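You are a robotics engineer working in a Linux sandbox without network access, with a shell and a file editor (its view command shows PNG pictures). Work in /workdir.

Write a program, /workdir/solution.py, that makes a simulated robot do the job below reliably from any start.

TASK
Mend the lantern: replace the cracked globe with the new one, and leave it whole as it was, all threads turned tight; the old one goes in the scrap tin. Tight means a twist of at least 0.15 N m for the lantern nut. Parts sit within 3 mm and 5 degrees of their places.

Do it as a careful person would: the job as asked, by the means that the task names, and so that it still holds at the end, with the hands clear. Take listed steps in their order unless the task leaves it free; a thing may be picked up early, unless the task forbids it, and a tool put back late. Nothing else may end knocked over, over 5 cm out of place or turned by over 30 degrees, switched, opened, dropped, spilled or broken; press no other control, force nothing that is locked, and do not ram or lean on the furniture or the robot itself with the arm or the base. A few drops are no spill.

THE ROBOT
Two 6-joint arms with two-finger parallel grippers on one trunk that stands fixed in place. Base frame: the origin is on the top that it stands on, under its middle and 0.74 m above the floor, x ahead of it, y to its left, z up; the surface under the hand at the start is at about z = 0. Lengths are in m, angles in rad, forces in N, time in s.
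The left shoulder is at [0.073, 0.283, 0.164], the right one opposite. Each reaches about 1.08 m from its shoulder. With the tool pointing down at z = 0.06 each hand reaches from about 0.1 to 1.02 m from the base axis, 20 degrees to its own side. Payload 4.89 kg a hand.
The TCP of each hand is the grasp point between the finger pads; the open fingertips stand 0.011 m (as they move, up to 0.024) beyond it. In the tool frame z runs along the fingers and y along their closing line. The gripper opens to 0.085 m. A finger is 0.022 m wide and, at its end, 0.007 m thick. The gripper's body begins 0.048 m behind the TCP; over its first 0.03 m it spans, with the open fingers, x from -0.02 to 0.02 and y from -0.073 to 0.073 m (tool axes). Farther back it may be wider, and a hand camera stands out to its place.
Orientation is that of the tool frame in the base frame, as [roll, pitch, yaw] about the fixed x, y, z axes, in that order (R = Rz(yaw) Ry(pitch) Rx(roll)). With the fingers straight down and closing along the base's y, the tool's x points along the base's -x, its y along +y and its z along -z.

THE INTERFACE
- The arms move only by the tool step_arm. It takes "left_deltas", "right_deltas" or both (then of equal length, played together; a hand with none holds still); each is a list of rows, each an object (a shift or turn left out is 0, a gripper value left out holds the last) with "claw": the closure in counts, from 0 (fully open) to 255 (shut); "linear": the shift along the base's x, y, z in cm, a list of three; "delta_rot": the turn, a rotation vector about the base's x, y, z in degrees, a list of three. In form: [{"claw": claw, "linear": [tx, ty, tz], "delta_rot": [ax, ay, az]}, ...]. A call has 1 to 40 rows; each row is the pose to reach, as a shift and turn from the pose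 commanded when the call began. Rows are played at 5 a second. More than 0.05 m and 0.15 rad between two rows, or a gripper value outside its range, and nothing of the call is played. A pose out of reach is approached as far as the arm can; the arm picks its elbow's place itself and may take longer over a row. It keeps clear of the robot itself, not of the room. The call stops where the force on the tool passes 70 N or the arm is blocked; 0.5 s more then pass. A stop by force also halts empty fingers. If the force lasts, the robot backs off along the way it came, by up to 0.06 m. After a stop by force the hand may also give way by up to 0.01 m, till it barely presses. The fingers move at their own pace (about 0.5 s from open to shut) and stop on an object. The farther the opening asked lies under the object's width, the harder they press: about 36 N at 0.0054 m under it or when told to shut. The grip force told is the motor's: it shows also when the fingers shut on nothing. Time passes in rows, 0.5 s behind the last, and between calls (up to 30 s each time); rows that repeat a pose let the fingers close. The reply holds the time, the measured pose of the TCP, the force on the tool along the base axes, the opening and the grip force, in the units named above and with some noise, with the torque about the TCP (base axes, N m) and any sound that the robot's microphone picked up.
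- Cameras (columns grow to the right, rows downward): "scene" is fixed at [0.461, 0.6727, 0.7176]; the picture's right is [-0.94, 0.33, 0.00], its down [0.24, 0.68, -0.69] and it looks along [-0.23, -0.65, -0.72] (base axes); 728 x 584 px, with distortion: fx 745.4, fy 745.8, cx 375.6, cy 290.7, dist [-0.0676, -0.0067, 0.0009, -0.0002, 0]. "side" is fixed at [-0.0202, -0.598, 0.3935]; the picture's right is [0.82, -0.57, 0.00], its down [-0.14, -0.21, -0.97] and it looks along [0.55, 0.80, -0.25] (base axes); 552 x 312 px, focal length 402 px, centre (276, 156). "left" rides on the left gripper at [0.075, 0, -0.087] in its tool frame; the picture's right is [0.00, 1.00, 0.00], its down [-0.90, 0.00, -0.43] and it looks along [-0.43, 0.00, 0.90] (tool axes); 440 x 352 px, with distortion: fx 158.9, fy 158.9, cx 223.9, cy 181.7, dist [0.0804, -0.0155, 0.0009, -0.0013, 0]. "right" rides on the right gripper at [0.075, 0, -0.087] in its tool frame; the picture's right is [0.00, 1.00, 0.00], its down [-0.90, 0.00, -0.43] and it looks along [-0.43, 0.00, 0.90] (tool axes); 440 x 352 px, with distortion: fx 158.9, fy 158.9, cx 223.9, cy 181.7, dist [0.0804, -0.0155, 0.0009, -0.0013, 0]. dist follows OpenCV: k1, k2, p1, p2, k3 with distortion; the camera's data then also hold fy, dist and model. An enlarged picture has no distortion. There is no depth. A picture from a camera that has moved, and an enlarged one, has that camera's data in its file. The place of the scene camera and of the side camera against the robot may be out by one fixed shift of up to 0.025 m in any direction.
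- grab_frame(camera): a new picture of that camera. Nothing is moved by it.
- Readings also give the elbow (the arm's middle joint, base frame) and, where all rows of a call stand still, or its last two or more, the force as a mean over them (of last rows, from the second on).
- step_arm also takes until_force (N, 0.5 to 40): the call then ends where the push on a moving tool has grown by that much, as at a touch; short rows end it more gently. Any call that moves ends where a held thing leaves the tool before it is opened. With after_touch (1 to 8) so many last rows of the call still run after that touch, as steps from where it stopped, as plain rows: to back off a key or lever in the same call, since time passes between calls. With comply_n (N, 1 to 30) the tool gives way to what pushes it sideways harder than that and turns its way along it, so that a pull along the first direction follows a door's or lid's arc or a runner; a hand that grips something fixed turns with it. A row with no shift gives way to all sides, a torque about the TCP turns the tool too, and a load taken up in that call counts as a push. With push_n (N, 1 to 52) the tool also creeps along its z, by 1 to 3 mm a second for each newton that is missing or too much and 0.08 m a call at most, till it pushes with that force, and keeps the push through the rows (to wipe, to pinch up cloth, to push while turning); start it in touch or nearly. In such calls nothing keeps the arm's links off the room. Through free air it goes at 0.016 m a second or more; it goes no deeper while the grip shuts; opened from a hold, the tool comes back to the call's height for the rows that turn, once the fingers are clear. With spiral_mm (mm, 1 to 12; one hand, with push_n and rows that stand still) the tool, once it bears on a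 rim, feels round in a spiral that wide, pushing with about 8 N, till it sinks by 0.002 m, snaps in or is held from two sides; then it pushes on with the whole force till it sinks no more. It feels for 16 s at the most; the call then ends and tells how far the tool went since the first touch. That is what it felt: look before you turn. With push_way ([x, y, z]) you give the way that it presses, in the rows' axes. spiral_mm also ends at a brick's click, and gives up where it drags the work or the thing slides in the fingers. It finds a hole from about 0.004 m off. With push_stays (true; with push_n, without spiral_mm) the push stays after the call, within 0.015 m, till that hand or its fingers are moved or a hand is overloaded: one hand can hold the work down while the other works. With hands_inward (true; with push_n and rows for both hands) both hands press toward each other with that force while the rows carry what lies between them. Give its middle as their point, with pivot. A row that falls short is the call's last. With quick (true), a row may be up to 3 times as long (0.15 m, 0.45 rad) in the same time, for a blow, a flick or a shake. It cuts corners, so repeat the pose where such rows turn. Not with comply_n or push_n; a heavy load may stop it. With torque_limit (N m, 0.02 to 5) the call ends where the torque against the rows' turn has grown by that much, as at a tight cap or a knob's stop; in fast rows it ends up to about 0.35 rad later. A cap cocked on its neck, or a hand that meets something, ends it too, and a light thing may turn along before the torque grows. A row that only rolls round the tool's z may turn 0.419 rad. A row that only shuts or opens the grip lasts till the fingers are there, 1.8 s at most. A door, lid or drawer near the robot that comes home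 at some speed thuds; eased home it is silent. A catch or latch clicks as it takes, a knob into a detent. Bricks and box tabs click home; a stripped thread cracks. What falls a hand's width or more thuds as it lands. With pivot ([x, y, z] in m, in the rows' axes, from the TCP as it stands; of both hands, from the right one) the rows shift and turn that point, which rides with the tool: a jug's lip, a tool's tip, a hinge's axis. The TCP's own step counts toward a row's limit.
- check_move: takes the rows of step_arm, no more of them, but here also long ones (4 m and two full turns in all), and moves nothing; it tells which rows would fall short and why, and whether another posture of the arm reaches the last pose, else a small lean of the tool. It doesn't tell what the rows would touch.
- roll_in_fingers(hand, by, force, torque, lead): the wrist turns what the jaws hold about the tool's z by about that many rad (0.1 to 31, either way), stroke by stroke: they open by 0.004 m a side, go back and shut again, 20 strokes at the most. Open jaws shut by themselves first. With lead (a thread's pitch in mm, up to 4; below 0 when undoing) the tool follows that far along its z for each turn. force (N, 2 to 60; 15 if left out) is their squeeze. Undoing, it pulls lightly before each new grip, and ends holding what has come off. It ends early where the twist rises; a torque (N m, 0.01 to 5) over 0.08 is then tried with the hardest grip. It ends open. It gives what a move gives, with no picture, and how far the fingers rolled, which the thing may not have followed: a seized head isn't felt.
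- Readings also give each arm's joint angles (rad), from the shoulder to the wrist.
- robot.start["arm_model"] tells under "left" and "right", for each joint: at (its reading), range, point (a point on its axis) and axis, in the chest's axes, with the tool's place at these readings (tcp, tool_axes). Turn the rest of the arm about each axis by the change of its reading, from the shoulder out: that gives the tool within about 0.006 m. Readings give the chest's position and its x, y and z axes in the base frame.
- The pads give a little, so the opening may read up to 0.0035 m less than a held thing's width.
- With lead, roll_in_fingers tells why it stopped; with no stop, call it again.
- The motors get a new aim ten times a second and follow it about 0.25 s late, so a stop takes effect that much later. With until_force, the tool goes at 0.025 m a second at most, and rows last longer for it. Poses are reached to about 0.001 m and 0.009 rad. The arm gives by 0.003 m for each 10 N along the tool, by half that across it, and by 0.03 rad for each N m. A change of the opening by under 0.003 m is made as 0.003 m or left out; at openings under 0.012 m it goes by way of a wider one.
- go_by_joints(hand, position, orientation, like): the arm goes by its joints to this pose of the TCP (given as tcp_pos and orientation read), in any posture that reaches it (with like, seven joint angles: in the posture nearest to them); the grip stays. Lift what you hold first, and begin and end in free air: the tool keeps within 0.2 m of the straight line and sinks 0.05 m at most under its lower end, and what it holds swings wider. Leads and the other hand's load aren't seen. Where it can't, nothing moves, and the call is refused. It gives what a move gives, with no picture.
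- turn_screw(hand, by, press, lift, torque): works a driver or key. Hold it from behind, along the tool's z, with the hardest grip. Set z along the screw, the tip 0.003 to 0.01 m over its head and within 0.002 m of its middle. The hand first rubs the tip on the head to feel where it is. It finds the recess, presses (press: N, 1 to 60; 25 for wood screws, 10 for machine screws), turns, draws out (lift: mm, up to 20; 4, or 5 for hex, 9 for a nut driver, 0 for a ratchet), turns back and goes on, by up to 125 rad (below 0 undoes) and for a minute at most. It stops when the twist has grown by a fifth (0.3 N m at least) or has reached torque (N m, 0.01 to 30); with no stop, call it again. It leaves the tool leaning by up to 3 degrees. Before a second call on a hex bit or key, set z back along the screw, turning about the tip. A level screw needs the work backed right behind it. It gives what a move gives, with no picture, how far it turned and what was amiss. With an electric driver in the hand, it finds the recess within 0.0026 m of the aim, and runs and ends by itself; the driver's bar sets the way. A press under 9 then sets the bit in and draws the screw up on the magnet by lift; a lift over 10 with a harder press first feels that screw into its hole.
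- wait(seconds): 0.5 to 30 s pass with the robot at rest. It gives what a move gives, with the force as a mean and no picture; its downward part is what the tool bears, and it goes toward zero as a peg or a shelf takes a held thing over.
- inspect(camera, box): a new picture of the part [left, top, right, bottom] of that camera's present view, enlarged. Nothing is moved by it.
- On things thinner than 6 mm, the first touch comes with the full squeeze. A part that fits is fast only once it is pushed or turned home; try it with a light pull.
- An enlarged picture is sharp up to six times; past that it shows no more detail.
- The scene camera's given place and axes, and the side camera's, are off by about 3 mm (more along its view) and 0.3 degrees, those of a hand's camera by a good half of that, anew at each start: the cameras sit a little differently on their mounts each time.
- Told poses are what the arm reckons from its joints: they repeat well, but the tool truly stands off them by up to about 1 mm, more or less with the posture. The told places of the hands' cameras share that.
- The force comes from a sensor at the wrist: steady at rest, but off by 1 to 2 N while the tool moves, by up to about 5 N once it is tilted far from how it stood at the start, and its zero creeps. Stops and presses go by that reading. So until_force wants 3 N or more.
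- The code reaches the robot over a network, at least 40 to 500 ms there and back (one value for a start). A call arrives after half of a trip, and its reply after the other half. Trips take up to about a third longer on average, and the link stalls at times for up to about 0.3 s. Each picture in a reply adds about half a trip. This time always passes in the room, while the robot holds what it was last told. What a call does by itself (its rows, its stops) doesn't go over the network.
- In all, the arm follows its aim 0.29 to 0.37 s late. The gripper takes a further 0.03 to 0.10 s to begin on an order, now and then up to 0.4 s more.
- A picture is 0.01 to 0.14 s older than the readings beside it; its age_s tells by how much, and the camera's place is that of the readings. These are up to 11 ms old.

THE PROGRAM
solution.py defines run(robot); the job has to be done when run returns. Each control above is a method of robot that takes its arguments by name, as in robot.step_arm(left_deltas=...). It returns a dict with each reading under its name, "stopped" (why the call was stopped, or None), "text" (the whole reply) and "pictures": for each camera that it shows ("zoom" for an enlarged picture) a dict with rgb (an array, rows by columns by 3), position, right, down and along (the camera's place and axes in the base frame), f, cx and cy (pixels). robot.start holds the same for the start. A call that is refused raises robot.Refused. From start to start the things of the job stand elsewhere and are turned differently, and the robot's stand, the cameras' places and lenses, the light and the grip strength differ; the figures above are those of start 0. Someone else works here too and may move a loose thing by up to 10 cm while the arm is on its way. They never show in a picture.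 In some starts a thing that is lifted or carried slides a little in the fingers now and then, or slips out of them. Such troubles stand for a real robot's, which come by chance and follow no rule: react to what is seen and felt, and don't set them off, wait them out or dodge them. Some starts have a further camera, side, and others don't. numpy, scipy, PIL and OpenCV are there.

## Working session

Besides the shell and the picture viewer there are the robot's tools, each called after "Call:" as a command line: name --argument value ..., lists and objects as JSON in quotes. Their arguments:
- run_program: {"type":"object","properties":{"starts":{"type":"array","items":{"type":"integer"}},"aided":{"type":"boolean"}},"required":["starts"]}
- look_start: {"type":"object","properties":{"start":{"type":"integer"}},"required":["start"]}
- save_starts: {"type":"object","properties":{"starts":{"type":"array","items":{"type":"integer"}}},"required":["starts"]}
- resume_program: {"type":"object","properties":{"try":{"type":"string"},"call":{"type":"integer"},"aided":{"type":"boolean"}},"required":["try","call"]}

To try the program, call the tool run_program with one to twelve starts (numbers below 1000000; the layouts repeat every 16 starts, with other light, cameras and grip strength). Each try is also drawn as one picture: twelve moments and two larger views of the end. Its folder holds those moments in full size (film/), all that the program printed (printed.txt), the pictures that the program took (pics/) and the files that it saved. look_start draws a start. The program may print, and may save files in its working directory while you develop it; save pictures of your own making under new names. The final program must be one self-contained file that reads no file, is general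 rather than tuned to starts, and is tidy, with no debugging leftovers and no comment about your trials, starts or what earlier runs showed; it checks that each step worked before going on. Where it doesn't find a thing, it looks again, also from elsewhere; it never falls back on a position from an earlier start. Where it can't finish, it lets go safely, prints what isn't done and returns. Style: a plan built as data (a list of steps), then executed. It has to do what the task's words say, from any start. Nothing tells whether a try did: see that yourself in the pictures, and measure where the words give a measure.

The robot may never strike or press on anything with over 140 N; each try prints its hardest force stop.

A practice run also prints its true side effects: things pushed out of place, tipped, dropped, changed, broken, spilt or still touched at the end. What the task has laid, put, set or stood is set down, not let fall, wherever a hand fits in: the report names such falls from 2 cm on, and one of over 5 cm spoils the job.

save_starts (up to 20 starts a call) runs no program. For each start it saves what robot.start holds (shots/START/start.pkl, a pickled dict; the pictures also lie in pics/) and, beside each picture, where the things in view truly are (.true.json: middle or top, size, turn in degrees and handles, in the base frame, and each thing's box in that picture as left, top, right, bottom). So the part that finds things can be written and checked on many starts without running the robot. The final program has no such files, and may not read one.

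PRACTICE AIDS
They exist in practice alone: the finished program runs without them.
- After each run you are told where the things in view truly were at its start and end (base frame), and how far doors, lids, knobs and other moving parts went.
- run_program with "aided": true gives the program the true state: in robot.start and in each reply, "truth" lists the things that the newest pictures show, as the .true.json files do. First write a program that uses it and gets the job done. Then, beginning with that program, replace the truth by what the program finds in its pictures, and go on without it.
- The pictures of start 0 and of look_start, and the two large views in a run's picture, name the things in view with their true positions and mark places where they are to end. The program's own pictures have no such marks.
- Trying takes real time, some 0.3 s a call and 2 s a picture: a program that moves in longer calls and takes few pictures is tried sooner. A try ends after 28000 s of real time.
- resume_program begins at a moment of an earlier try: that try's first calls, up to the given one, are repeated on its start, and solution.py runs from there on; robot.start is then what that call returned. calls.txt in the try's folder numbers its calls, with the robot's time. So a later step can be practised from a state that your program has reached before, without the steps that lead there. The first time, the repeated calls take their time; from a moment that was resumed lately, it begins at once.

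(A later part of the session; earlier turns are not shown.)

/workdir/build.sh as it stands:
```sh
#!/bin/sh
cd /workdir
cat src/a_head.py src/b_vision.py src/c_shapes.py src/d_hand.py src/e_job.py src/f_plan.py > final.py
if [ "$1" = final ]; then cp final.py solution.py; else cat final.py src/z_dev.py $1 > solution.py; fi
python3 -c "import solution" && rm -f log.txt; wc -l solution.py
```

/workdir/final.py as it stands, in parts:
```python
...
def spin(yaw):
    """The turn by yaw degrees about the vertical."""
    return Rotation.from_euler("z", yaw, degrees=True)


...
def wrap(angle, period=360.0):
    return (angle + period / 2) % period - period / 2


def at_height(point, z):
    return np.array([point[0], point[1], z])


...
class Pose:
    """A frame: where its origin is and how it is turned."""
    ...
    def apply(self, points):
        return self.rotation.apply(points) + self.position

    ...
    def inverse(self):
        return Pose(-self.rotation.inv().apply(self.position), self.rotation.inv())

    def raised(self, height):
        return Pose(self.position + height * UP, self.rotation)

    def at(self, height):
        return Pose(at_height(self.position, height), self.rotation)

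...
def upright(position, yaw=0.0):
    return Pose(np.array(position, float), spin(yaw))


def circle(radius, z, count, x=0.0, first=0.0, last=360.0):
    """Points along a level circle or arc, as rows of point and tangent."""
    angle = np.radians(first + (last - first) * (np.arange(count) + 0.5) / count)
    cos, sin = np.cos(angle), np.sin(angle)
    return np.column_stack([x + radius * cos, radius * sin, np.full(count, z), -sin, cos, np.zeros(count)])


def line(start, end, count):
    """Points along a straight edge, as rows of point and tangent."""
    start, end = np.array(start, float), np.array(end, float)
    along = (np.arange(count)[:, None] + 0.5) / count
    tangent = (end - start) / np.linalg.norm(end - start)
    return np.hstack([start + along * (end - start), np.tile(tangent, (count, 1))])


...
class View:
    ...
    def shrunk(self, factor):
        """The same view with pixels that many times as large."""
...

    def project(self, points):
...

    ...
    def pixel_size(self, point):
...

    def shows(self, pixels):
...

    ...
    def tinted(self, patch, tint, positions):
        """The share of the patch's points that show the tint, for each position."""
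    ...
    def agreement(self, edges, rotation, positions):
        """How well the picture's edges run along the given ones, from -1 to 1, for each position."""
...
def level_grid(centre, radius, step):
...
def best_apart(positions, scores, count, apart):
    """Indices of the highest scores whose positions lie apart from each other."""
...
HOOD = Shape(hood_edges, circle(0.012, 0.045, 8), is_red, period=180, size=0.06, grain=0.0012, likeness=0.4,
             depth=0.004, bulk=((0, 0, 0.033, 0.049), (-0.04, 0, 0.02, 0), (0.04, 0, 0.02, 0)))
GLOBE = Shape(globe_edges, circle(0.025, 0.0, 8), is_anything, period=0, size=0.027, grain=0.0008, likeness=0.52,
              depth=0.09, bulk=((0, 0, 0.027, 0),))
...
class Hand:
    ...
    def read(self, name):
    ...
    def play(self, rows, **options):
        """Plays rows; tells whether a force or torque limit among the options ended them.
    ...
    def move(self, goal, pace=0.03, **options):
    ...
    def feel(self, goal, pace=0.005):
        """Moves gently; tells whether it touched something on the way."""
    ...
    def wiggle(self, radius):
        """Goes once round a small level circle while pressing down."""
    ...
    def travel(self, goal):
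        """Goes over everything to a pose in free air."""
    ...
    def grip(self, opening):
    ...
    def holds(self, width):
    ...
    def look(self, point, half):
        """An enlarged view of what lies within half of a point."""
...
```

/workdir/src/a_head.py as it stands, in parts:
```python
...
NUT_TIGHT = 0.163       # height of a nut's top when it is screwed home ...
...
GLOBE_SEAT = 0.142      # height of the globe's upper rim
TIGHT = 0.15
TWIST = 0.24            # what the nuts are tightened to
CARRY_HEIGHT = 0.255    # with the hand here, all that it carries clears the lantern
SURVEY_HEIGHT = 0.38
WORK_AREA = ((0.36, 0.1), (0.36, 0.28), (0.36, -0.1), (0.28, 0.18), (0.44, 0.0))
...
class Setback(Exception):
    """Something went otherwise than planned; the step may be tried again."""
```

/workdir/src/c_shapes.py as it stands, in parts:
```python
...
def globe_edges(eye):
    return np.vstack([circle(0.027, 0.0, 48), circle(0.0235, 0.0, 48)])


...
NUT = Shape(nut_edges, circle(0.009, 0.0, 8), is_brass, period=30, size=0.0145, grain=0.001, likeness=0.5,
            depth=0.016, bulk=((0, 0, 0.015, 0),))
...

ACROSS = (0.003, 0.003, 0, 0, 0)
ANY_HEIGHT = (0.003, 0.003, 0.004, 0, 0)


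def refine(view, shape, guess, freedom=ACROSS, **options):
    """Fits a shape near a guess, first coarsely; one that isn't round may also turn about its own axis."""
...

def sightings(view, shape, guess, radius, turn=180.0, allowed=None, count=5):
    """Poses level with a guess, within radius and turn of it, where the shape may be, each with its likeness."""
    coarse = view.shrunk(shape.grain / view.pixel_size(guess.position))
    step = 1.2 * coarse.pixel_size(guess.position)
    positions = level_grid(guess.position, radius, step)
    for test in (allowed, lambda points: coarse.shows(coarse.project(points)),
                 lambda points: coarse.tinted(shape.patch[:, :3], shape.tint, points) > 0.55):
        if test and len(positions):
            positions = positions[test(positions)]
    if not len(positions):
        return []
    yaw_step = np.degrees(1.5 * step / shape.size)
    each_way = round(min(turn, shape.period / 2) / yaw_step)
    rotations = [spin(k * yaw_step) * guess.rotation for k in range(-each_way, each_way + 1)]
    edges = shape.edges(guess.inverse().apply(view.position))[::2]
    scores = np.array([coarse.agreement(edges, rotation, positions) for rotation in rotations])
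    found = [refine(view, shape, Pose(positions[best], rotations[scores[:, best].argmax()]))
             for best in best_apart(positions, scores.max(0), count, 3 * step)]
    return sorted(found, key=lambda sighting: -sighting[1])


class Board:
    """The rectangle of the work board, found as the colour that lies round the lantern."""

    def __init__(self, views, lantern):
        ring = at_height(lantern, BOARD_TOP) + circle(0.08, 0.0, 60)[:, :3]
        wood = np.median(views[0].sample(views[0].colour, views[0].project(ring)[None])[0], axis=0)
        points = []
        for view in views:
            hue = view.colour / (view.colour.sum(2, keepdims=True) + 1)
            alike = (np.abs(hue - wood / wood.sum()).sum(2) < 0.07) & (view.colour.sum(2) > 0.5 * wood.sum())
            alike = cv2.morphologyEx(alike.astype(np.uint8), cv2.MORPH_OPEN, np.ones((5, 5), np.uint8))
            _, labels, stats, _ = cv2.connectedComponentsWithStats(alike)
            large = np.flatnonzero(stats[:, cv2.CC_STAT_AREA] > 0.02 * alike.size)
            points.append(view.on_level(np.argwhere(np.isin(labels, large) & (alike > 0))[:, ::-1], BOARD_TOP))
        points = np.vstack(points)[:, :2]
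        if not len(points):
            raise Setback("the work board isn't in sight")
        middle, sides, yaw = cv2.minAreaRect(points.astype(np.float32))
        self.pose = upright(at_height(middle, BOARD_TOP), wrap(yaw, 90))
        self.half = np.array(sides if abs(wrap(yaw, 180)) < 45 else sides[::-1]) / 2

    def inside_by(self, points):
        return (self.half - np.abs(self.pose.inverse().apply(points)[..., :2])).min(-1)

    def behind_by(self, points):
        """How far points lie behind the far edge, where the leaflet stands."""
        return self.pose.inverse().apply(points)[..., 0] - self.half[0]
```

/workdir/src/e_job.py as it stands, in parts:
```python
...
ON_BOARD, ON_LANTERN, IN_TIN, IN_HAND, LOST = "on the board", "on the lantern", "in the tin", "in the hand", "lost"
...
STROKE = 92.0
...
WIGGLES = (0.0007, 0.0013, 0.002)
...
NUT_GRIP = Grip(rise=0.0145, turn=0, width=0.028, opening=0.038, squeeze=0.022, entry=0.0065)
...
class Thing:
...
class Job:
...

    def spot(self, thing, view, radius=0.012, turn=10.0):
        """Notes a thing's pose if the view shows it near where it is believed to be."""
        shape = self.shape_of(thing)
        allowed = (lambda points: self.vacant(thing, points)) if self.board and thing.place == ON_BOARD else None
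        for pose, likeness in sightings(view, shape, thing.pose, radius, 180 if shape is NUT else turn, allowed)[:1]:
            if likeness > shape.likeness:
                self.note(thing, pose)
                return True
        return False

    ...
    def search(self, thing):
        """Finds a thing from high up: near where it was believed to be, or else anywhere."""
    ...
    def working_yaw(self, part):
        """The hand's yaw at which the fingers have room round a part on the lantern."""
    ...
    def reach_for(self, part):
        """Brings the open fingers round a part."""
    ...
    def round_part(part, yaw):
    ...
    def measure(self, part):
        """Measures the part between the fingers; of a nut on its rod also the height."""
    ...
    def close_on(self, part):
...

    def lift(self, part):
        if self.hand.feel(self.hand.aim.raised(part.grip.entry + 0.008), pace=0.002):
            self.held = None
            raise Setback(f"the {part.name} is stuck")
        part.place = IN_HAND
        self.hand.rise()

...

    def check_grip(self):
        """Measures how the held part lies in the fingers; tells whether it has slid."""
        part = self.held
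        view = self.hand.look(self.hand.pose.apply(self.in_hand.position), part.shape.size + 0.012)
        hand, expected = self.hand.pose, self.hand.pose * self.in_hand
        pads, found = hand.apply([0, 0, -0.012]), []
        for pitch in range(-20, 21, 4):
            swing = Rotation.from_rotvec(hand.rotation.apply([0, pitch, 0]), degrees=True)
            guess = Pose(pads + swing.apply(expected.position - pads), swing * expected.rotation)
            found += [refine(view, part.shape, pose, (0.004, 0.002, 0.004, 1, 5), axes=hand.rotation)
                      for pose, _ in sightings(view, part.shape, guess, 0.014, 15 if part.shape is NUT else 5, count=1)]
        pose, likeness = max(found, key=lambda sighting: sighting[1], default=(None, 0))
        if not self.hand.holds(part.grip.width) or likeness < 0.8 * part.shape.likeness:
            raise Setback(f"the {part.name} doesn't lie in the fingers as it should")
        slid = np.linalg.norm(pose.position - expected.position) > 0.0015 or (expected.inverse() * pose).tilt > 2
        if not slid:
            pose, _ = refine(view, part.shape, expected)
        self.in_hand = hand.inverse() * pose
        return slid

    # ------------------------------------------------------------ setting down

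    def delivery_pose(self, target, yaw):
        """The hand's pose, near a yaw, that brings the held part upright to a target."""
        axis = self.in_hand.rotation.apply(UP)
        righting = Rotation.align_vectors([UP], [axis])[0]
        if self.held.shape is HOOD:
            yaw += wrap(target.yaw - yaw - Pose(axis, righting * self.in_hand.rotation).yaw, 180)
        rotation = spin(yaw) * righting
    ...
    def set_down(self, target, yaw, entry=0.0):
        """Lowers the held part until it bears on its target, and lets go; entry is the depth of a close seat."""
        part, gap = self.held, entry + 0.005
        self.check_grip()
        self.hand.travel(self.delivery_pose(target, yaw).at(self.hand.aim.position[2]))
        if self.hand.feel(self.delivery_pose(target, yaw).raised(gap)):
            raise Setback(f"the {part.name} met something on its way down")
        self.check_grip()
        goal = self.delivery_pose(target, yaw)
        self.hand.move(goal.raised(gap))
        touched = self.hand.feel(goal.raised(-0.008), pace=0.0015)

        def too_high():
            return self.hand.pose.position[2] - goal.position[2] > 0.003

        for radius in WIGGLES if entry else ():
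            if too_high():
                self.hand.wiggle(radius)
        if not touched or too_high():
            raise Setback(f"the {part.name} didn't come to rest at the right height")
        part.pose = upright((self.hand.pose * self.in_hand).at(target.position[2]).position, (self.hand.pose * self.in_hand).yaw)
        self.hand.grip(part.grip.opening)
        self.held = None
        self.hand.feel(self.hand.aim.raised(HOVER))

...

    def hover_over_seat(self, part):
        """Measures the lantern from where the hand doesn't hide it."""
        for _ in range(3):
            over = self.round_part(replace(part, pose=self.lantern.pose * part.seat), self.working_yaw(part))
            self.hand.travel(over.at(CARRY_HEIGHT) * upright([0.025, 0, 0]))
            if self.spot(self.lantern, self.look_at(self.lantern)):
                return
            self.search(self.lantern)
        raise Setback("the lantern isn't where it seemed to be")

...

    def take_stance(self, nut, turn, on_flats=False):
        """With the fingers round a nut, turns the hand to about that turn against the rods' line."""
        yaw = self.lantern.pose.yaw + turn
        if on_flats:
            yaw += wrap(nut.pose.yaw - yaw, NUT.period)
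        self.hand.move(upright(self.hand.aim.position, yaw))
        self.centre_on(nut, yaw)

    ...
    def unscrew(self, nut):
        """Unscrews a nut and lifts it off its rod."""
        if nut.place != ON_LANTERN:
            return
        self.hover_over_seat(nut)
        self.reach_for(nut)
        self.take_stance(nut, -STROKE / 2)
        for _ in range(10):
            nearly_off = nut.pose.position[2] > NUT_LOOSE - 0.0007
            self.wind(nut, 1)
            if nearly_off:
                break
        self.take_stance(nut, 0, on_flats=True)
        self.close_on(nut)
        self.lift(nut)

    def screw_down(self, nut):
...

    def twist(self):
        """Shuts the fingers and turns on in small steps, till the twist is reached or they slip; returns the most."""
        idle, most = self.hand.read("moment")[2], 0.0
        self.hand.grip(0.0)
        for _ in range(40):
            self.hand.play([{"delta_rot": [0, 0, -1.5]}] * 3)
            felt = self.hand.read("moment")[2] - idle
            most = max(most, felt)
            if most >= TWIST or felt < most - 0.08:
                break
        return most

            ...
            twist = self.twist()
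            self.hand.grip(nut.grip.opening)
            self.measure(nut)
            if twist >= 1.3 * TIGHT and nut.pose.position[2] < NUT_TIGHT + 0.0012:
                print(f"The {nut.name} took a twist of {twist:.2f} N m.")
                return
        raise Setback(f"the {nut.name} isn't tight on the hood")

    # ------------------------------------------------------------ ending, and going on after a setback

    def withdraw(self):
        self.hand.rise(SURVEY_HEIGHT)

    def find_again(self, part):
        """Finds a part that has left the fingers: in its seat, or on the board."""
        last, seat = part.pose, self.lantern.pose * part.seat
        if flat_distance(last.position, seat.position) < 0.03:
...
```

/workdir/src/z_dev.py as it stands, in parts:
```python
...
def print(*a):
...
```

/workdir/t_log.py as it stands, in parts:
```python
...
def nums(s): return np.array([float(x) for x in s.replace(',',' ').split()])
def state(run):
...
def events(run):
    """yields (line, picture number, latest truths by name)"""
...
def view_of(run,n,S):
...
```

View /workdir/start0/pics/000_scene.png

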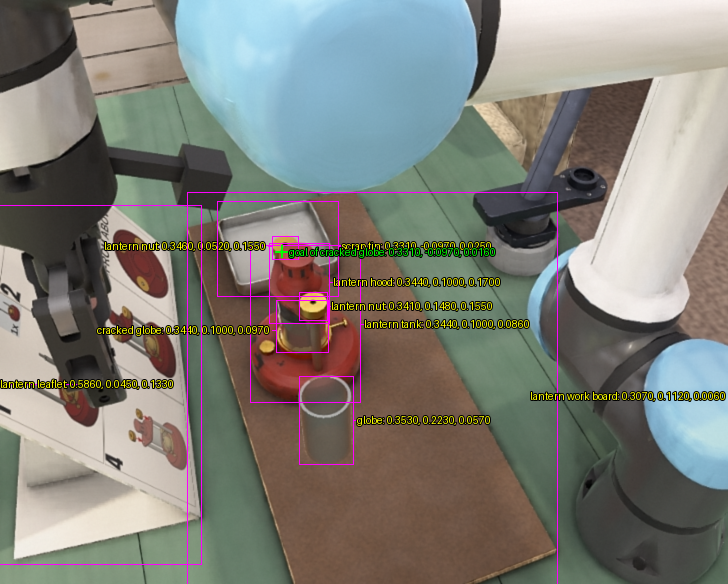

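```bash
cd /workdir && ls runs/013_start26 runs/013_start26/film | head -60; for r in runs/013_*; do echo "== $r"; head -c 700 $r/printed.txt; done
```

```text
runs/013_start26:
calls.txt
film
film.png
log.txt
pics
printed.txt
solution.py
state_00.pkl
state_01.pkl
state_02.pkl
state_99.pkl

runs/013_start26/film:
00_0s.png
01_48s.png
02_67s.png
03_80s.png
04_110s.png
05_149s.png
06_187s.png
07_225s.png
08_268s.png
09_299s.png
10_357s.png
11_411s.png
== runs/013_start16
[341] Trying to set the second nut on its rod: the lantern isn't where it seemed to be.
[354] Trying to set the second nut on its rod: the lantern isn't where it seemed to be.
[367] Trying to set the second nut on its rod: the lantern isn't where it seemed to be.
[380] Trying to set the second nut on its rod: the lantern isn't where it seemed to be.
[393] Trying to set the second nut on its rod: the lantern isn't where it seemed to be.
[406] Trying to set the second nut on its rod: the lantern isn't where it seemed to be.
[419] Not done: set the second nut on its rod; screw the second nut down; tighten the first nut; tighten the second nut; see that the cracked globe is still in the tin; tak== runs/013_start17
[222] Trying to seat the new globe: the lantern isn't where it seemed to be.
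[236] Trying to seat the new globe: the lantern isn't where it seemed to be.
[250] Trying to seat the new globe: the lantern isn't where it seemed to be.
[264] Trying to seat the new globe: the lantern isn't where it seemed to be.
[278] Trying to seat the new globe: the lantern isn't where it seemed to be.
[292] Trying to seat the new globe: the lantern isn't where it seemed to be.
[294] Not done: seat the new globe; put the hood back; set the first nut on its rod; screw the first nut down; set the second nut on its rod; screw the second nut down; tighten the first nut; tighten the second nut; see that the cracked g== runs/013_start18
[315] Trying to set the second nut on its rod: the lantern isn't where it seemed to be.
[328] Trying to set the second nut on its rod: the lantern isn't where it seemed to be.
[341] Trying to set the second nut on its rod: the lantern isn't where it seemed to be.
[354] Trying to set the second nut on its rod: the lantern isn't where it seemed to be.
[367] Trying to set the second nut on its rod: the lantern isn't where it seemed to be.
[380] Trying to set the second nut on its rod: the lantern isn't where it seemed to be.
[393] Not done: set the second nut on its rod; screw the second nut down; tighten the first nut; tighten the second nut; see that the cracked globe is still in the tin; tak== runs/013_start20
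[214] Trying to seat the new globe: the lantern isn't where it seemed to be.
[228] Trying to seat the new globe: the lantern isn't where it seemed to be.
[242] Trying to seat the new globe: the lantern isn't where it seemed to be.
[256] Trying to seat the new globe: the lantern isn't where it seemed to be.
[270] Trying to seat the new globe: the lantern isn't where it seemed to be.
[284] Trying to seat the new globe: the lantern isn't where it seemed to be.
[286] Not done: seat the new globe; put the hood back; set the first nut on its rod; screw the first nut down; set the second nut on its rod; screw the second nut down; tighten the first nut; tighten the second nut; see that the cracked g== runs/013_start21
[40] Trying to unscrew the first nut: the lantern isn't where it seemed to be.
[339] Trying to set the second nut on its rod: the lantern isn't where it seemed to be.
[352] Trying to set the second nut on its rod: the lantern isn't where it seemed to be.
[365] Trying to set the second nut on its rod: the lantern isn't where it seemed to be.
[378] Trying to set the second nut on its rod: the lantern isn't where it seemed to be.
[391] Trying to set the second nut on its rod: the lantern isn't where it seemed to be.
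[404] Trying to set the second nut on its rod: the lantern isn't where it seemed to be.
[418] Not done: set the second nut on its rod; screw the second nut down; tighten the first n== runs/013_start22
[314] Trying to set the second nut on its rod: stopped in row 7 (left hand): the held thing left the tool.
[343] Trying to set the second nut on its rod: the second nut isn't where it seemed to be.
[369] Trying to set the second nut on its rod: the second nut isn't where it seemed to be.
[395] Trying to set the second nut on its rod: the second nut isn't where it seemed to be.
[421] Trying to set the second nut on its rod: the second nut isn't where it seemed to be.
[447] Trying to set the second nut on its rod: the second nut isn't where it seemed to be.
[449] Not done: set the second nut on its rod; screw the second nut down; tighten the first nut; tighten the second nut; see that the crac== runs/013_start23
[265] Trying to seat the new globe: the lantern isn't where it seemed to be.
[279] Trying to seat the new globe: the lantern isn't where it seemed to be.
[293] Trying to seat the new globe: the lantern isn't where it seemed to be.
[307] Trying to seat the new globe: the lantern isn't where it seemed to be.
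[321] Trying to seat the new globe: the lantern isn't where it seemed to be.
[335] Trying to seat the new globe: the lantern isn't where it seemed to be.
[337] Not done: seat the new globe; put the hood back; set the first nut on its rod; screw the first nut down; set the second nut on its rod; screw the second nut down; tighten the first nut; tighten the second nut; see that the cracked g== runs/013_start26
[68] Trying to unscrew the first nut: stopped in row 4 (left hand): the held thing left the tool.
[93] Trying to unscrew the first nut: the first nut is stuck.
[116] Trying to unscrew the first nut: the first nut is stuck.
[139] Trying to unscrew the first nut: the first nut is stuck.
[162] Trying to unscrew the first nut: the first nut is stuck.
[185] Trying to unscrew the first nut: the first nut is stuck.
[189] Not done: unscrew the first nut; put the first nut aside; unscrew the second nut; put the second nut aside; put the hood aside; put the cracked globe in the tin; seat the new globe; put the hood back; set the first nut on its rod; screw the first nut down; set the second nut on its== runs/013_start27
[206] Trying to seat the new globe: the new globe didn't come to rest at the right height.
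[332] Trying to set the second nut on its rod: the lantern isn't where it seemed to be.
[345] Trying to set the second nut on its rod: the lantern isn't where it seemed to be.
[358] Trying to set the second nut on its rod: the lantern isn't where it seemed to be.
[371] Trying to set the second nut on its rod: the lantern isn't where it seemed to be.
[384] Trying to set the second nut on its rod: the lantern isn't where it seemed to be.
[397] Trying to set the second nut on its rod: the lantern isn't where it seemed to be.
[410] Not done: set the second nut on its rod; screw the second nut down; tighten== runs/013_start28
[316] Trying to set the second nut on its rod: the lantern isn't where it seemed to be.
[329] Trying to set the second nut on its rod: the lantern isn't where it seemed to be.
[342] Trying to set the second nut on its rod: the lantern isn't where it seemed to be.
[355] Trying to set the second nut on its rod: the lantern isn't where it seemed to be.
[368] Trying to set the second nut on its rod: the lantern isn't where it seemed to be.
[381] Trying to set the second nut on its rod: the lantern isn't where it seemed to be.
[394] Not done: set the second nut on its rod; screw the second nut down; tighten the first nut; tighten the second nut; see that the cracked globe is still in the tin; tak== runs/013_start29
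[315] Trying to set the second nut on its rod: the lantern isn't where it seemed to be.
[328] Trying to set the second nut on its rod: the lantern isn't where it seemed to be.
[341] Trying to set the second nut on its rod: the lantern isn't where it seemed to be.
[354] Trying to set the second nut on its rod: the lantern isn't where it seemed to be.
[367] Trying to set the second nut on its rod: the lantern isn't where it seemed to be.
[380] Trying to set the second nut on its rod: the lantern isn't where it seemed to be.
[393] Not done: set the second nut on its rod; screw the second nut down; tighten the first nut; tighten the second nut; see that the cracked globe is still in the tin; tak== runs/013_start31
[216] Trying to put the cracked globe in the tin: the cracked globe didn't come to rest at the right height.
[224] Trying to put the cracked globe in the tin: the cracked globe met something on its way down.
[232] Trying to put the cracked globe in the tin: the cracked globe met something on its way down.
[240] Trying to put the cracked globe in the tin: the cracked globe met something on its way down.
[248] Trying to put the cracked globe in the tin: the cracked globe met something on its way down.
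[256] Trying to put the cracked globe in the tin: the cracked globe met something on its way down.
[309] Trying to let go: the cracked globe met something on its way down.
[362] Trying to let go:
```

```bash
cd /workdir && rm -rf src_v2 && cp -r src src_v2 && python3 - <<'EOF'
import re
def sub(path, old, new):
    s = open(path).read()
    assert s.count(old) == 1, (path, s.count(old), old[:60])
    open(path, 'w').write(s.replace(old, new))

c = 'src/c_shapes.py'
sub(c, "circle(0.027, 0.0, 48), circle(0.0235, 0.0, 48)", "circle(0.0267, 0.0, 48), circle(0.02365, 0.0, 48)")
s = open(c).read()
a = s.index("def sightings("); b = s.index("class Board:")
s = s[:a] + '''def spread(shape, turn):
    """The turns about its own axis, up to turn either way, that are worth trying for a shape."""
    step = np.degrees(1.8 * shape.grain / shape.size)
    each_way = round(min(turn, shape.period / 2) / step)
    return [spin(k * step) for k in range(-each_way, each_way + 1)]


def matches(view, shape, positions, rotations, freedom=ACROSS, **options):
    """Fits a shape at the likeliest of the positions and rotations; returns (pose, likeness), the best first."""
    middle = Pose(positions.mean(0), rotations[len(rotations) // 2])
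    coarse = view.shrunk(shape.grain / view.pixel_size(middle.position))
    edges = shape.edges(middle.inverse().apply(view.position))[::2]
    scores = np.array([coarse.agreement(edges, rotation, positions) for rotation in rotations])
    found = [refine(view, shape, Pose(positions[best], rotations[scores[:, best].argmax()]), freedom, **options)
             for best in best_apart(positions, scores.max(0), 5, 3.5 * shape.grain)]
    return sorted(found, key=lambda sighting: -sighting[1])


def sightings(view, shape, guess, radius, turn=180.0, allowed=None):
    """Where a shape may be, level with a guess and within radius and turn of it. A wide search goes by colour first."""
    coarse = view.shrunk(shape.grain / view.pixel_size(guess.position))
    positions = level_grid(guess.position, radius, 1.2 * coarse.pixel_size(guess.position))
    tests = [lambda points: coarse.shows(coarse.project(points))]
    if allowed:
        tests.append(allowed)
    if radius > NEARBY:
        tests.append(lambda points: coarse.tinted(shape.patch[:, :3], shape.tint, points) > 0.55)
    for test in tests:
        positions = positions[test(positions)]
        if not len(positions):
            return []
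    return matches(view, shape, positions, [about * guess.rotation for about in spread(shape, turn)])


''' + s[b:]
s = s.replace("ACROSS = (0.003, 0.003, 0, 0, 0)", "NEARBY = 0.012\nACROSS = (0.003, 0.003, 0, 0, 0)")
open(c, 'w').write(s)

e = 'src/e_job.py'
sub(e, "def spot(self, thing, view, radius=0.012, turn=10.0):", "def spot(self, thing, view, radius=NEARBY, turn=10.0):")
s = open(e).read()
a = s.index("    def check_grip(self):"); b = s.index("    # ------------------------------------------------------------ setting down")
s = s[:a] + '''    def check_grip(self):
        """Measures how the held part lies in the fingers. It can slide along the pads and swing between them."""
        part = self.held
        view = self.hand.look(self.hand.pose.apply(self.in_hand.position), part.shape.size + 0.015)
        hand, expected = self.hand.pose, self.hand.pose * self.in_hand
        slides = level_grid(np.zeros(3), 0.016, part.shape.grain)[:, [0, 2, 1]]
        swings = [Rotation.from_rotvec(hand.rotation.apply([0, pitch, 0]), degrees=True) for pitch in range(-24, 25, 3)]
        rotations = [swing * expected.rotation * about for swing in swings
                     for about in spread(part.shape, 15 if part.shape is NUT else 0)]
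        found = matches(view, part.shape, expected.position + hand.rotation.apply(slides), rotations,
                        IN_FINGERS, axes=hand.rotation)
        if not self.hand.holds(part.grip.width) or not found or found[0][1] < 0.8 * part.shape.likeness:
            raise Setback(f"the {part.name} doesn't lie in the fingers as it should")
        pose = found[0][0]
        if np.linalg.norm(pose.position - expected.position) < 0.0015 and (expected.inverse() * pose).tilt < 2.5:
            pose, _ = refine(view, part.shape, expected)
        self.in_hand = hand.inverse() * pose

''' + s[b:]
open(e, 'w').write(s)
sub(c, "ANY_HEIGHT = (0.003, 0.003, 0.004, 0, 0)", "ANY_HEIGHT = (0.003, 0.003, 0.004, 0, 0)\nIN_FINGERS = (0.004, 0.002, 0.004, 1, 5)")

sub(e, '''        touched = self.hand.feel(goal.raised(-0.008), pace=0.0015)

        def too_high():
            return self.hand.pose.position[2] - goal.position[2] > 0.003

        for radius in WIGGLES if entry else ():
            if too_high():
                self.hand.wiggle(radius)
        if not touched or too_high():
            raise Setback(f"the {part.name} didn't come to rest at the right height")
        part.pose = upright((self.hand.pose * self.in_hand).at(target.position[2]).position, (self.hand.pose * self.in_hand).yaw)
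''', '''        touched = self.hand.feel(goal.raised(-0.008), pace=0.0015)
        for radius in WIGGLES if entry else ():
            if self.hand.pose.position[2] - goal.position[2] > 0.003:
                self.hand.wiggle(radius)
        self.check_grip()
        rest = self.hand.pose * self.in_hand
        if not touched or rest.position[2] - target.position[2] > (0.003 if entry else 0.008):
            raise Setback(f"the {part.name} didn't come to rest at the right height")
        part.pose = upright(at_height(rest.position, target.position[2]), rest.yaw)
''')

sub(e, '''    def hover_over_seat(self, part):
        """Measures the lantern from where the hand doesn't hide it."""
        for _ in range(3):
            over = self.round_part(replace(part, pose=self.lantern.pose * part.seat), self.working_yaw(part))
            self.hand.travel(over.at(CARRY_HEIGHT) * upright([0.025, 0, 0]))
''', '''    def measure_lantern(self, part):
        """Measures the lantern with the camera straight over it, the hand being turned as a part needs it."""
        for _ in range(3):
            over = upright(at_height(self.lantern.pose.position, LOOKOUT_HEIGHT), self.working_yaw(part))
            self.hand.travel(over * upright(at_height(-self.hand.camera.position, 0.0)))
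''')
s = open(e).read().replace("hover_over_seat", "measure_lantern"); open(e, 'w').write(s)
sub('src/a_head.py', "SURVEY_HEIGHT = 0.38", "LOOKOUT_HEIGHT = 0.28\nSURVEY_HEIGHT = 0.38")

sub(e, '''    def take_stance(self, nut, turn, on_flats=False):
        """With the fingers round a nut, turns the hand to about that turn against the rods' line."""
        yaw = self.lantern.pose.yaw + turn
        if on_flats:
            yaw += wrap(nut.pose.yaw - yaw, NUT.period)
''', '''    def take_stance(self, nut, turn):
        """With the fingers round a nut, turns the hand to that turn against the rods' line."""
        yaw = self.lantern.pose.yaw + turn
''')
sub(e, '''        self.take_stance(nut, 0, on_flats=True)
        self.close_on(nut)
        self.lift(nut)
''', '''        self.take_stance(nut, -STROKE / 2)
        self.hand.grip(nut.grip.squeeze)
        self.hand.move(upright(self.hand.aim.position, self.hand.aim.yaw + 0.6 * STROKE))
        self.close_on(nut)
        self.lift(nut, 0.3 * STROKE)
''')
sub(e, '''    def lift(self, part):
        if self.hand.feel(self.hand.aim.raised(part.grip.entry + 0.008), pace=0.002):
''', '''    def lift(self, part, turn=0.0):
        """Draws the held part out of its seat, turning it that much, and takes it up."""
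        out = self.hand.aim.raised(part.grip.entry + 0.008)
        if self.hand.feel(Pose(out.position, spin(turn) * out.rotation), pace=0.002):
''')
s = open(e).read()
a = s.index("    def twist(self):"); b = s.index("    # ------------------------------------------------------------ ending")
s = s[:a] + '''    def twist(self, wanted):
        """Shuts the fingers and turns on in small steps until the wrist feels a twist; returns the last one felt."""
        idle = self.hand.read("moment")[2]
        self.hand.grip(0.0)
        for _ in range(40):
            self.hand.play([{"delta_rot": [0, 0, -1.5]}] * 3)
            felt = self.hand.read("moment")[2] - idle
            if felt >= wanted:
                break
        return felt

    def tighten(self, nut):
        """Turns a nut on until the wrist feels clearly more than the twist that counts as tight."""
        self.measure_lantern(nut)
        self.reach_for(nut)
        for wanted in TWISTS:
            self.take_stance(nut, 30)
            twist = self.twist(wanted)
            self.hand.grip(nut.grip.opening)
            self.measure(nut)
            if twist >= wanted and nut.pose.position[2] < NUT_TIGHT + 0.0012:
                print(f"The {nut.name} took a twist of {twist:.2f} N m.")
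                return
        raise Setback(f"the {nut.name} isn't tight on the hood")

''' + s[b:]
open(e, 'w').write(s)
sub('src/a_head.py', "TIGHT = 0.15\nTWIST = 0.24            # what the nuts are tightened to\n", "TWISTS = (0.24, 0.22, 0.2, 0.18)    # for the nuts, in case the fingers slip; 0.15 counts as tight\n")
EOF
grep -n "TIGHT\b" src/*.py | grep -v NUT_TIGHT; ./build.sh; grep -n "check_grip\|picture" runs/013_start31/log.txt | sed -n 40,75p | cut -c1-170
```

```text
1226 solution.py
212:[ 109  323.0]    picture 38 [186, 182, 261, 242]
218:[ 112  336.5]    picture 39 [186, 181, 261, 241]
223:[ 114  349.4]    picture 40 [186, 182, 261, 242]
227:[ 116  352.2]    picture 41 [186, 182, 261, 242]
233:[ 119  356.2]    picture 42 [186, 182, 261, 242]
250:[ 130  365.7]    picture 43 [93, 44, 355, 254]
252:[ 131  365.7]    picture 44 [181, 178, 266, 246]
253:[ 131  365.7]   check_grip -> False ([-0.0004  0.0002 -0.0143] y38.2 t0.2)
256:[ 133  376.3]    picture 45 [181, 178, 266, 246]
257:[ 133  376.3]   check_grip -> False ([-0.0004  0.0002 -0.0143] y38.2 t0.2)
264:[ 138  385.4]    picture 46 [185, 150, 263, 213]
272:[ 143  396.0]    picture 47 [145, 107, 301, 232]
276:[ 146  401.0]    picture 48 [136, 121, 311, 261]
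281:[ 149  405.0]    picture 49 [136, 121, 311, 261]
322:[ 185  422.7]    picture 50 [83, 40, 363, 264]
327:[ 186  422.7]    picture 51 [131, 118, 316, 266]
328:[ 186  422.7]   check_grip -> False ([ 0.0002 -0.0002 -0.0477] y-91.3 t0.1)
333:[ 189  434.1]    picture 52 [131, 117, 316, 265]
334:[ 189  434.1]   check_grip -> False ([ 0.0003 -0.0004 -0.0477] y-94.3 t0.1)
342:[ 194  443.2]    picture 53 [145, 108, 300, 233]
350:[ 199  452.4]    picture 54 [163, 143, 284, 240]
354:[ 202  457.3]    picture 55 [156, 179, 288, 285]
359:[ 205  461.3]    picture 56 [157, 179, 288, 284]
367:[ 209  470.9]    picture 57 [125, 58, 324, 217]
372:[ 211  470.9]    picture 58 [150, 173, 297, 290]
373:[ 211  470.9]   check_grip -> False ([0.0004 0.0004 0.0063] y-0.2 t0.4)
378:[ 214  487.0]    picture 59 [151, 173, 297, 290]
379:[ 214  487.0]   check_grip -> True ([-0.0043 -0.0018  0.0056] y-0.1 t2.8)
390:[ 220  497.8]    picture 60 [124, 59, 323, 218]
395:[ 222  497.8]    picture 61 [146, 166, 295, 284]
396:[ 222  497.8]   check_grip -> True ([-0.0084  0.0001  0.0091] y-0.1 t5.1)
408:[ 228  520.6]    picture 62 [125, 58, 323, 217]
414:[ 230  520.6]    picture 63 [146, 161, 301, 286]
415:[ 230  520.6]   check_grip -> False ([-0.0083  0.0001  0.0091] y-0.1 t5.1)
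426:[ 236  543.5]    picture 64 [125, 59, 323, 218]
431:[ 238  543.5]    picture 65 [145, 162, 301, 286]
```

```bash
cd /workdir && sed -i 's/spread(part.shape, 15 if part.shape is NUT else 0)/spread(part.shape, 15 if part.shape is NUT else 4)/' src/e_job.py && ./build.sh && cat > t_grip.py <<'EOF'
from t_log import *
exec(open('/workdir/src/e_job.py').read())
class H: pass
def replay(run):
    S=state(run); inh=None; name=None
    for l,n,T in events(run):
        m=re.search(r'close_on (.*?) -> None \(\[(.*?)\] y(\S+) t',l)
        if m: name=m[1]; inh=upright(nums(m[2]),float(m[3]))
        if 'check_grip' in l and inh:
            v,hp=view_of(run,n,S)
            j=Job.__new__(Job); j.hand=H(); j.hand.pose=hp; j.hand.look=lambda *a:v; j.hand.holds=lambda w:True
            sh=NUT if 'nut' in name else HOOD if 'hood' in name else GLOBE
            j.held=Thing(name,sh,IN_HAND,NUT_GRIP); j.in_hand=inh; t=time.time()
            try: j.check_grip()
            except Setback as e: print(run,n,name,e); continue
            d=(j.in_hand.position-inh.position)*1000; inh=j.in_hand
            print(run,n,name,np.round(inh.position*1000,1),'y%.1f t%.1f'%(inh.yaw,inh.tilt),'%.2fs'%(time.time()-t),'SLID' if np.linalg.norm(d)>1 else '', '| old',l.split('->')[1].strip())
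for r in sys.argv[1:]: replay(r)
EOF
python3 t_grip.py 013_start31 013_start27 013_start22 013_start23
```

```text
1226 solution.py
013_start31 26 first nut [  0.5   0.2 -14.6] y-0.1 t0.0 0.33s  | old False ([ 0.0005  0.0002 -0.0146] y-0.1 t0.3)
013_start31 27 first nut [  0.5   0.2 -14.6] y0.0 t0.0 0.34s  | old False ([ 0.0005  0.0002 -0.0146] y-0.1 t0.3)
013_start31 44 second nut [  0.5   0.2 -15.6] y38.7 t1.2 0.34s SLID | old False ([-0.0004  0.0002 -0.0143] y38.2 t0.2)
013_start31 45 second nut [  0.5   0.2 -15.6] y38.8 t1.2 0.34s  | old False ([-0.0004  0.0002 -0.0143] y38.2 t0.2)
013_start31 51 hood [  0.2  -0.2 -47.7] y-91.3 t0.0 0.37s  | old False ([ 0.0002 -0.0002 -0.0477] y-91.3 t0.1)
013_start31 52 hood [  0.3  -0.3 -47.7] y-94.4 t0.0 0.37s  | old False ([ 0.0003 -0.0004 -0.0477] y-94.3 t0.1)
013_start31 58 cracked globe [0.3 0.2 6.3] y-0.2 t0.0 0.16s  | old False ([0.0004 0.0004 0.0063] y-0.2 t0.4)
013_start31 59 cracked globe [0.  0.2 0.6] y-0.2 t0.3 0.15s SLID | old True ([-0.0043 -0.0018  0.0056] y-0.1 t2.8)
013_start31 61 cracked globe [0.8 0.1 0.6] y-0.2 t0.3 0.16s  | old True ([-0.0084  0.0001  0.0091] y-0.1 t5.1)
013_start31 63 cracked globe [1.2 0.1 0.1] y-0.1 t3.8 0.15s  | old False ([-0.0083  0.0001  0.0091] y-0.1 t5.1)
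013_start31 65 cracked globe [1.5 0.  0.1] y-0.1 t3.8 0.16s  | old True ([-0.0081  0.      0.0095] y-0.1 t7.6)
013_start31 67 cracked globe [ 2.1 -0.1  0.2] y-0.1 t7.3 0.16s  | old True ([-0.0074 -0.0001  0.0095] y-0.1 t10.0)
013_start31 69 cracked globe [ 3.2 -0.3  0.2] y-0.1 t7.3 0.16s SLID | old False ([-0.0064 -0.0002  0.0095] y-0.1 t10.0)
013_start31 71 cracked globe [ 3.7 -0.1 -0.2] y-0.1 t10.0 0.15s  | old True ([-0.0057 -0.0002  0.0089] y-0.2 t12.1)
013_start31 75 cracked globe [ 3.3  0.1 -3.6] y-0.2 t9.1 0.15s SLID | old True ([-0.006   0.0001  0.006 ] y-0.2 t11.3)
013_start27 26 first nut [  0.3   0.1 -14.4] y-59.9 t0.0 0.35s  | old False ([ 0.0002  0.0001 -0.0144] y-59.9 t0.2)
013_start27 27 first nut [  0.3   0.1 -14.4] y-59.9 t0.0 0.34s  | old False ([ 0.0003  0.0001 -0.0144] y-59.9 t0.2)
013_start27 45 second nut [  0.1   0.1 -14.8] y8.2 t0.0 0.33s  | old False ([ 0.0001  0.0001 -0.0148] y8.2 t0.0)
013_start27 46 second nut [  0.1   0.1 -14.8] y8.4 t0.0 0.33s  | old False ([ 0.0001  0.0001 -0.0148] y8.5 t0.0)
013_start27 52 hood [ -0.6   0.3 -47.7] y-89.7 t0.0 0.37s  | old False ([-0.0006  0.0003 -0.0477] y-89.7 t0.2)
013_start27 53 hood [ -0.1   0.1 -47.7] y-90.3 t0.0 0.37s  | old False ([-0.0001  0.0001 -0.0477] y-90.4 t0.2)
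013_start27 59 cracked globe [-0.5  0.1  7.1] y-0.2 t0.0 0.17s  | old False ([-0.0003  0.0003  0.0071] y-0.2 t0.1)
013_start27 60 cracked globe [-0.5  0.1  7.1] y-0.2 t0.0 0.16s  | old False ([-0.0003  0.0002  0.0071] y-0.2 t0.1)
013_start27 67 new globe [ 0.4 -0.   7.1] y44.9 t0.0 0.16s  | old True ([0.0013 0.0001 0.006 ] y45.0 t1.8)
013_start27 68 new globe [ 0.3 -0.   7.1] y44.9 t0.0 0.17s  | old False ([0.0011 0.0001 0.006 ] y45.0 t1.8)
013_start27 70 new globe [ 1.1 -0.   7.1] y44.9 t0.0 0.17s  | old True ([0.0015 0.0002 0.0065] y44.9 t0.9)
013_start27 71 new globe [ 1.2 -0.   7.1] y44.9 t0.0 0.16s  | old False ([ 0.0018 -0.      0.0065] y44.9 t0.9)
013_start27 78 hood [  0.1  -0.5 -47.7] y-90.5 t0.0 0.39s  | old False ([ 0.0001 -0.0005 -0.0477] y-90.5 t0.2)
013_start27 79 hood [  0.1  -0.5 -47.7] y-90.5 t0.0 0.38s  | old False ([ 0.0003  0.0002 -0.0477] y-89.6 t0.2)
013_start27 87 first nut [  1.1   0.1 -15.9] y-129.2 t0.7 0.35s SLID | old False ([ 0.0002  0.0001 -0.0146] y-128.2 t0.1)
013_start27 88 first nut [  1.1   0.1 -15.9] y-128.9 t0.7 0.36s  | old False ([ 0.0002  0.0001 -0.0146] y-128.3 t0.1)
013_start27 143 second nut [ -0.4   0.1 -14.3] y30.6 t0.0 0.37s  | old False ([-0.0004  0.0001 -0.0143] y30.6 t0.3)
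013_start27 144 second nut [ -0.3   0.1 -14.3] y31.4 t0.0 0.36s  | old False ([-0.0004  0.0001 -0.0143] y31.6 t0.3)
013_start22 26 first nut [  0.2   0.2 -15. ] y-20.8 t0.0 0.33s  | old False ([ 0.0002  0.0002 -0.015 ] y-20.9 t0.2)
013_start22 27 first nut [  0.2   0.2 -15. ] y-20.7 t0.0 0.32s  | old False ([ 0.0002  0.0002 -0.015 ] y-21.0 t0.2)
013_start22 44 second nut [ -0.1   0.2 -14.4] y8.8 t0.0 0.31s  | old False ([-0.0001  0.0002 -0.0144] y8.7 t0.1)
013_start22 45 second nut [ -0.1   0.2 -14.4] y8.4 t0.0 0.33s  | old False ([-0.0001  0.0002 -0.0144] y8.5 t0.1)
013_start22 51 hood [ -1.4   0.2 -47.7] y-90.0 t0.0 0.35s SLID | old False ([-0.0014  0.0002 -0.0477] y-90.1 t0.1)
013_start22 52 hood [ -0.6   0.1 -47.7] y-89.8 t0.0 0.36s  | old False ([-0.0006  0.0001 -0.0477] y-89.8 t0.1)
013_start22 58 cracked globe [-0.2  0.2  6.4] y-0.1 t0.0 0.16s  | old False ([-0.0004  0.0004  0.0064] y-0.1 t0.1)
013_start22 59 cracked globe [-0.5  0.2  6.4] y-0.1 t0.0 0.17s  | old False ([-0.0004  0.0004  0.0064] y-0.1 t0.1)
013_start22 66 new globe [-0.1  0.1  6.9] y45.1 t0.0 0.16s  | old False ([0.0001 0.0004 0.0069] y45.1 t0.1)
013_start22 67 new globe [-0.1  0.2  6.9] y45.1 t0.0 0.17s  | old False ([0.0001 0.0004 0.0069] y45.1 t0.1)
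013_start22 76 hood [  0.7  -0.2 -47.2] y-90.0 t0.0 0.38s  | old False ([ 0.0006 -0.0001 -0.0472] y-90.0 t0.4)
013_start22 77 hood [  0.7  -0.2 -47.2] y-90.0 t0.0 0.38s  | old False ([ 0.0007 -0.0001 -0.0472] y-89.9 t0.4)
013_start22 85 first nut [ -0.2   0.3 -14.7] y-20.9 t0.0 0.34s  | old False ([-0.0002  0.0003 -0.0147] y-21.0 t0.1)
013_start22 86 first nut [ -0.2   0.3 -14.7] y-21.2 t0.0 0.34s  | old False ([-0.0002  0.0003 -0.0147] y-21.1 t0.1)
013_start23 27 first nut [  0.3   0.1 -14.8] y-28.9 t0.0 0.35s  | old False ([ 0.0003  0.0001 -0.0148] y-28.9 t0.2)
013_start23 28 first nut [  0.3   0.1 -14.8] y-28.9 t0.0 0.35s  | old False ([ 0.0003  0.0001 -0.0148] y-28.9 t0.2)
013_start23 47 second nut [  0.3   0.2 -14.4] y-0.6 t0.0 0.37s  | old False ([ 0.0003  0.0002 -0.0144] y-0.6 t0.1)
013_start23 48 second nut [  0.3   0.1 -14.4] y-0.7 t0.0 0.34s  | old False ([ 0.0003  0.0001 -0.0144] y-0.7 t0.1)
013_start23 54 hood [ -0.1   0.1 -47.5] y-89.9 t0.0 0.37s  | old False ([-0.0001  0.0001 -0.0475] y-90.0 t0.1)
013_start23 55 hood [  0.    0.1 -47.5] y-90.1 t0.0 0.39s  | old False ([ 0.      0.0001 -0.0475] y-90.1 t0.1)
013_start23 61 cracked globe [-0.9  0.2  6.8] y-0.0 t0.0 0.18s SLID | old True ([0.0004 0.0002 0.005 ] y0.0 t0.3)
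013_start23 62 cracked globe [-1.   0.3  6.8] y0.0 t0.0 0.16s  | old False ([0.0004 0.0001 0.005 ] y0.0 t0.3)
013_start23 69 new globe [0.1 0.2 7.4] y60.2 t0.0 0.16s  | old False ([0.0004 0.0002 0.0074] y60.2 t0.1)
013_start23 70 new globe [0.1 0.1 7.4] y60.2 t0.0 0.17s  | old False ([0.0004 0.0003 0.0074] y60.2 t0.1)
```

```bash
cd /workdir && python3 - <<'EOF'
def sub(path, old, new):
    s = open(path).read()
    assert s.count(old) == 1, (path, s.count(old), old[:60])
    open(path, 'w').write(s.replace(old, new))
sub('src/e_job.py', '''        pose = found[0][0]
        if np.linalg.norm(pose.position - expected.position) < 0.0015 and (expected.inverse() * pose).tilt < 2.5:
            pose, _ = refine(view, part.shape, expected)
        self.in_hand = hand.inverse() * pose
''', '''        slid, steady = found[0][0], refine(view, part.shape, expected)[0]
        unmoved = (np.linalg.norm(steady.position - expected.position) < 0.001
                   and np.linalg.norm(slid.position - steady.position) < 0.0025 and (steady.inverse() * slid).tilt < 2.5)
        self.in_hand = hand.inverse() * (steady if unmoved else slid)
''')
EOF
./build.sh && python3 t_grip.py 013_start31 013_start27 013_start21 013_start28 | grep "SLID\|doesn"; grep -n "hover_over_seat\|on_flats" src/*.py | grep -v x_resume
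```

```text
1226 solution.py
013_start31 59 cracked globe [0.  0.2 0.6] y-0.2 t0.3 0.14s SLID | old True ([-0.0043 -0.0018  0.0056] y-0.1 t2.8)
013_start31 71 cracked globe [ 3.7 -0.1 -0.2] y-0.1 t10.1 0.13s SLID | old True ([-0.0057 -0.0002  0.0089] y-0.2 t12.1)
013_start31 75 cracked globe [ 3.4  0.1 -3.6] y-0.2 t9.1 0.14s SLID | old True ([-0.006   0.0001  0.006 ] y-0.2 t11.3)
```

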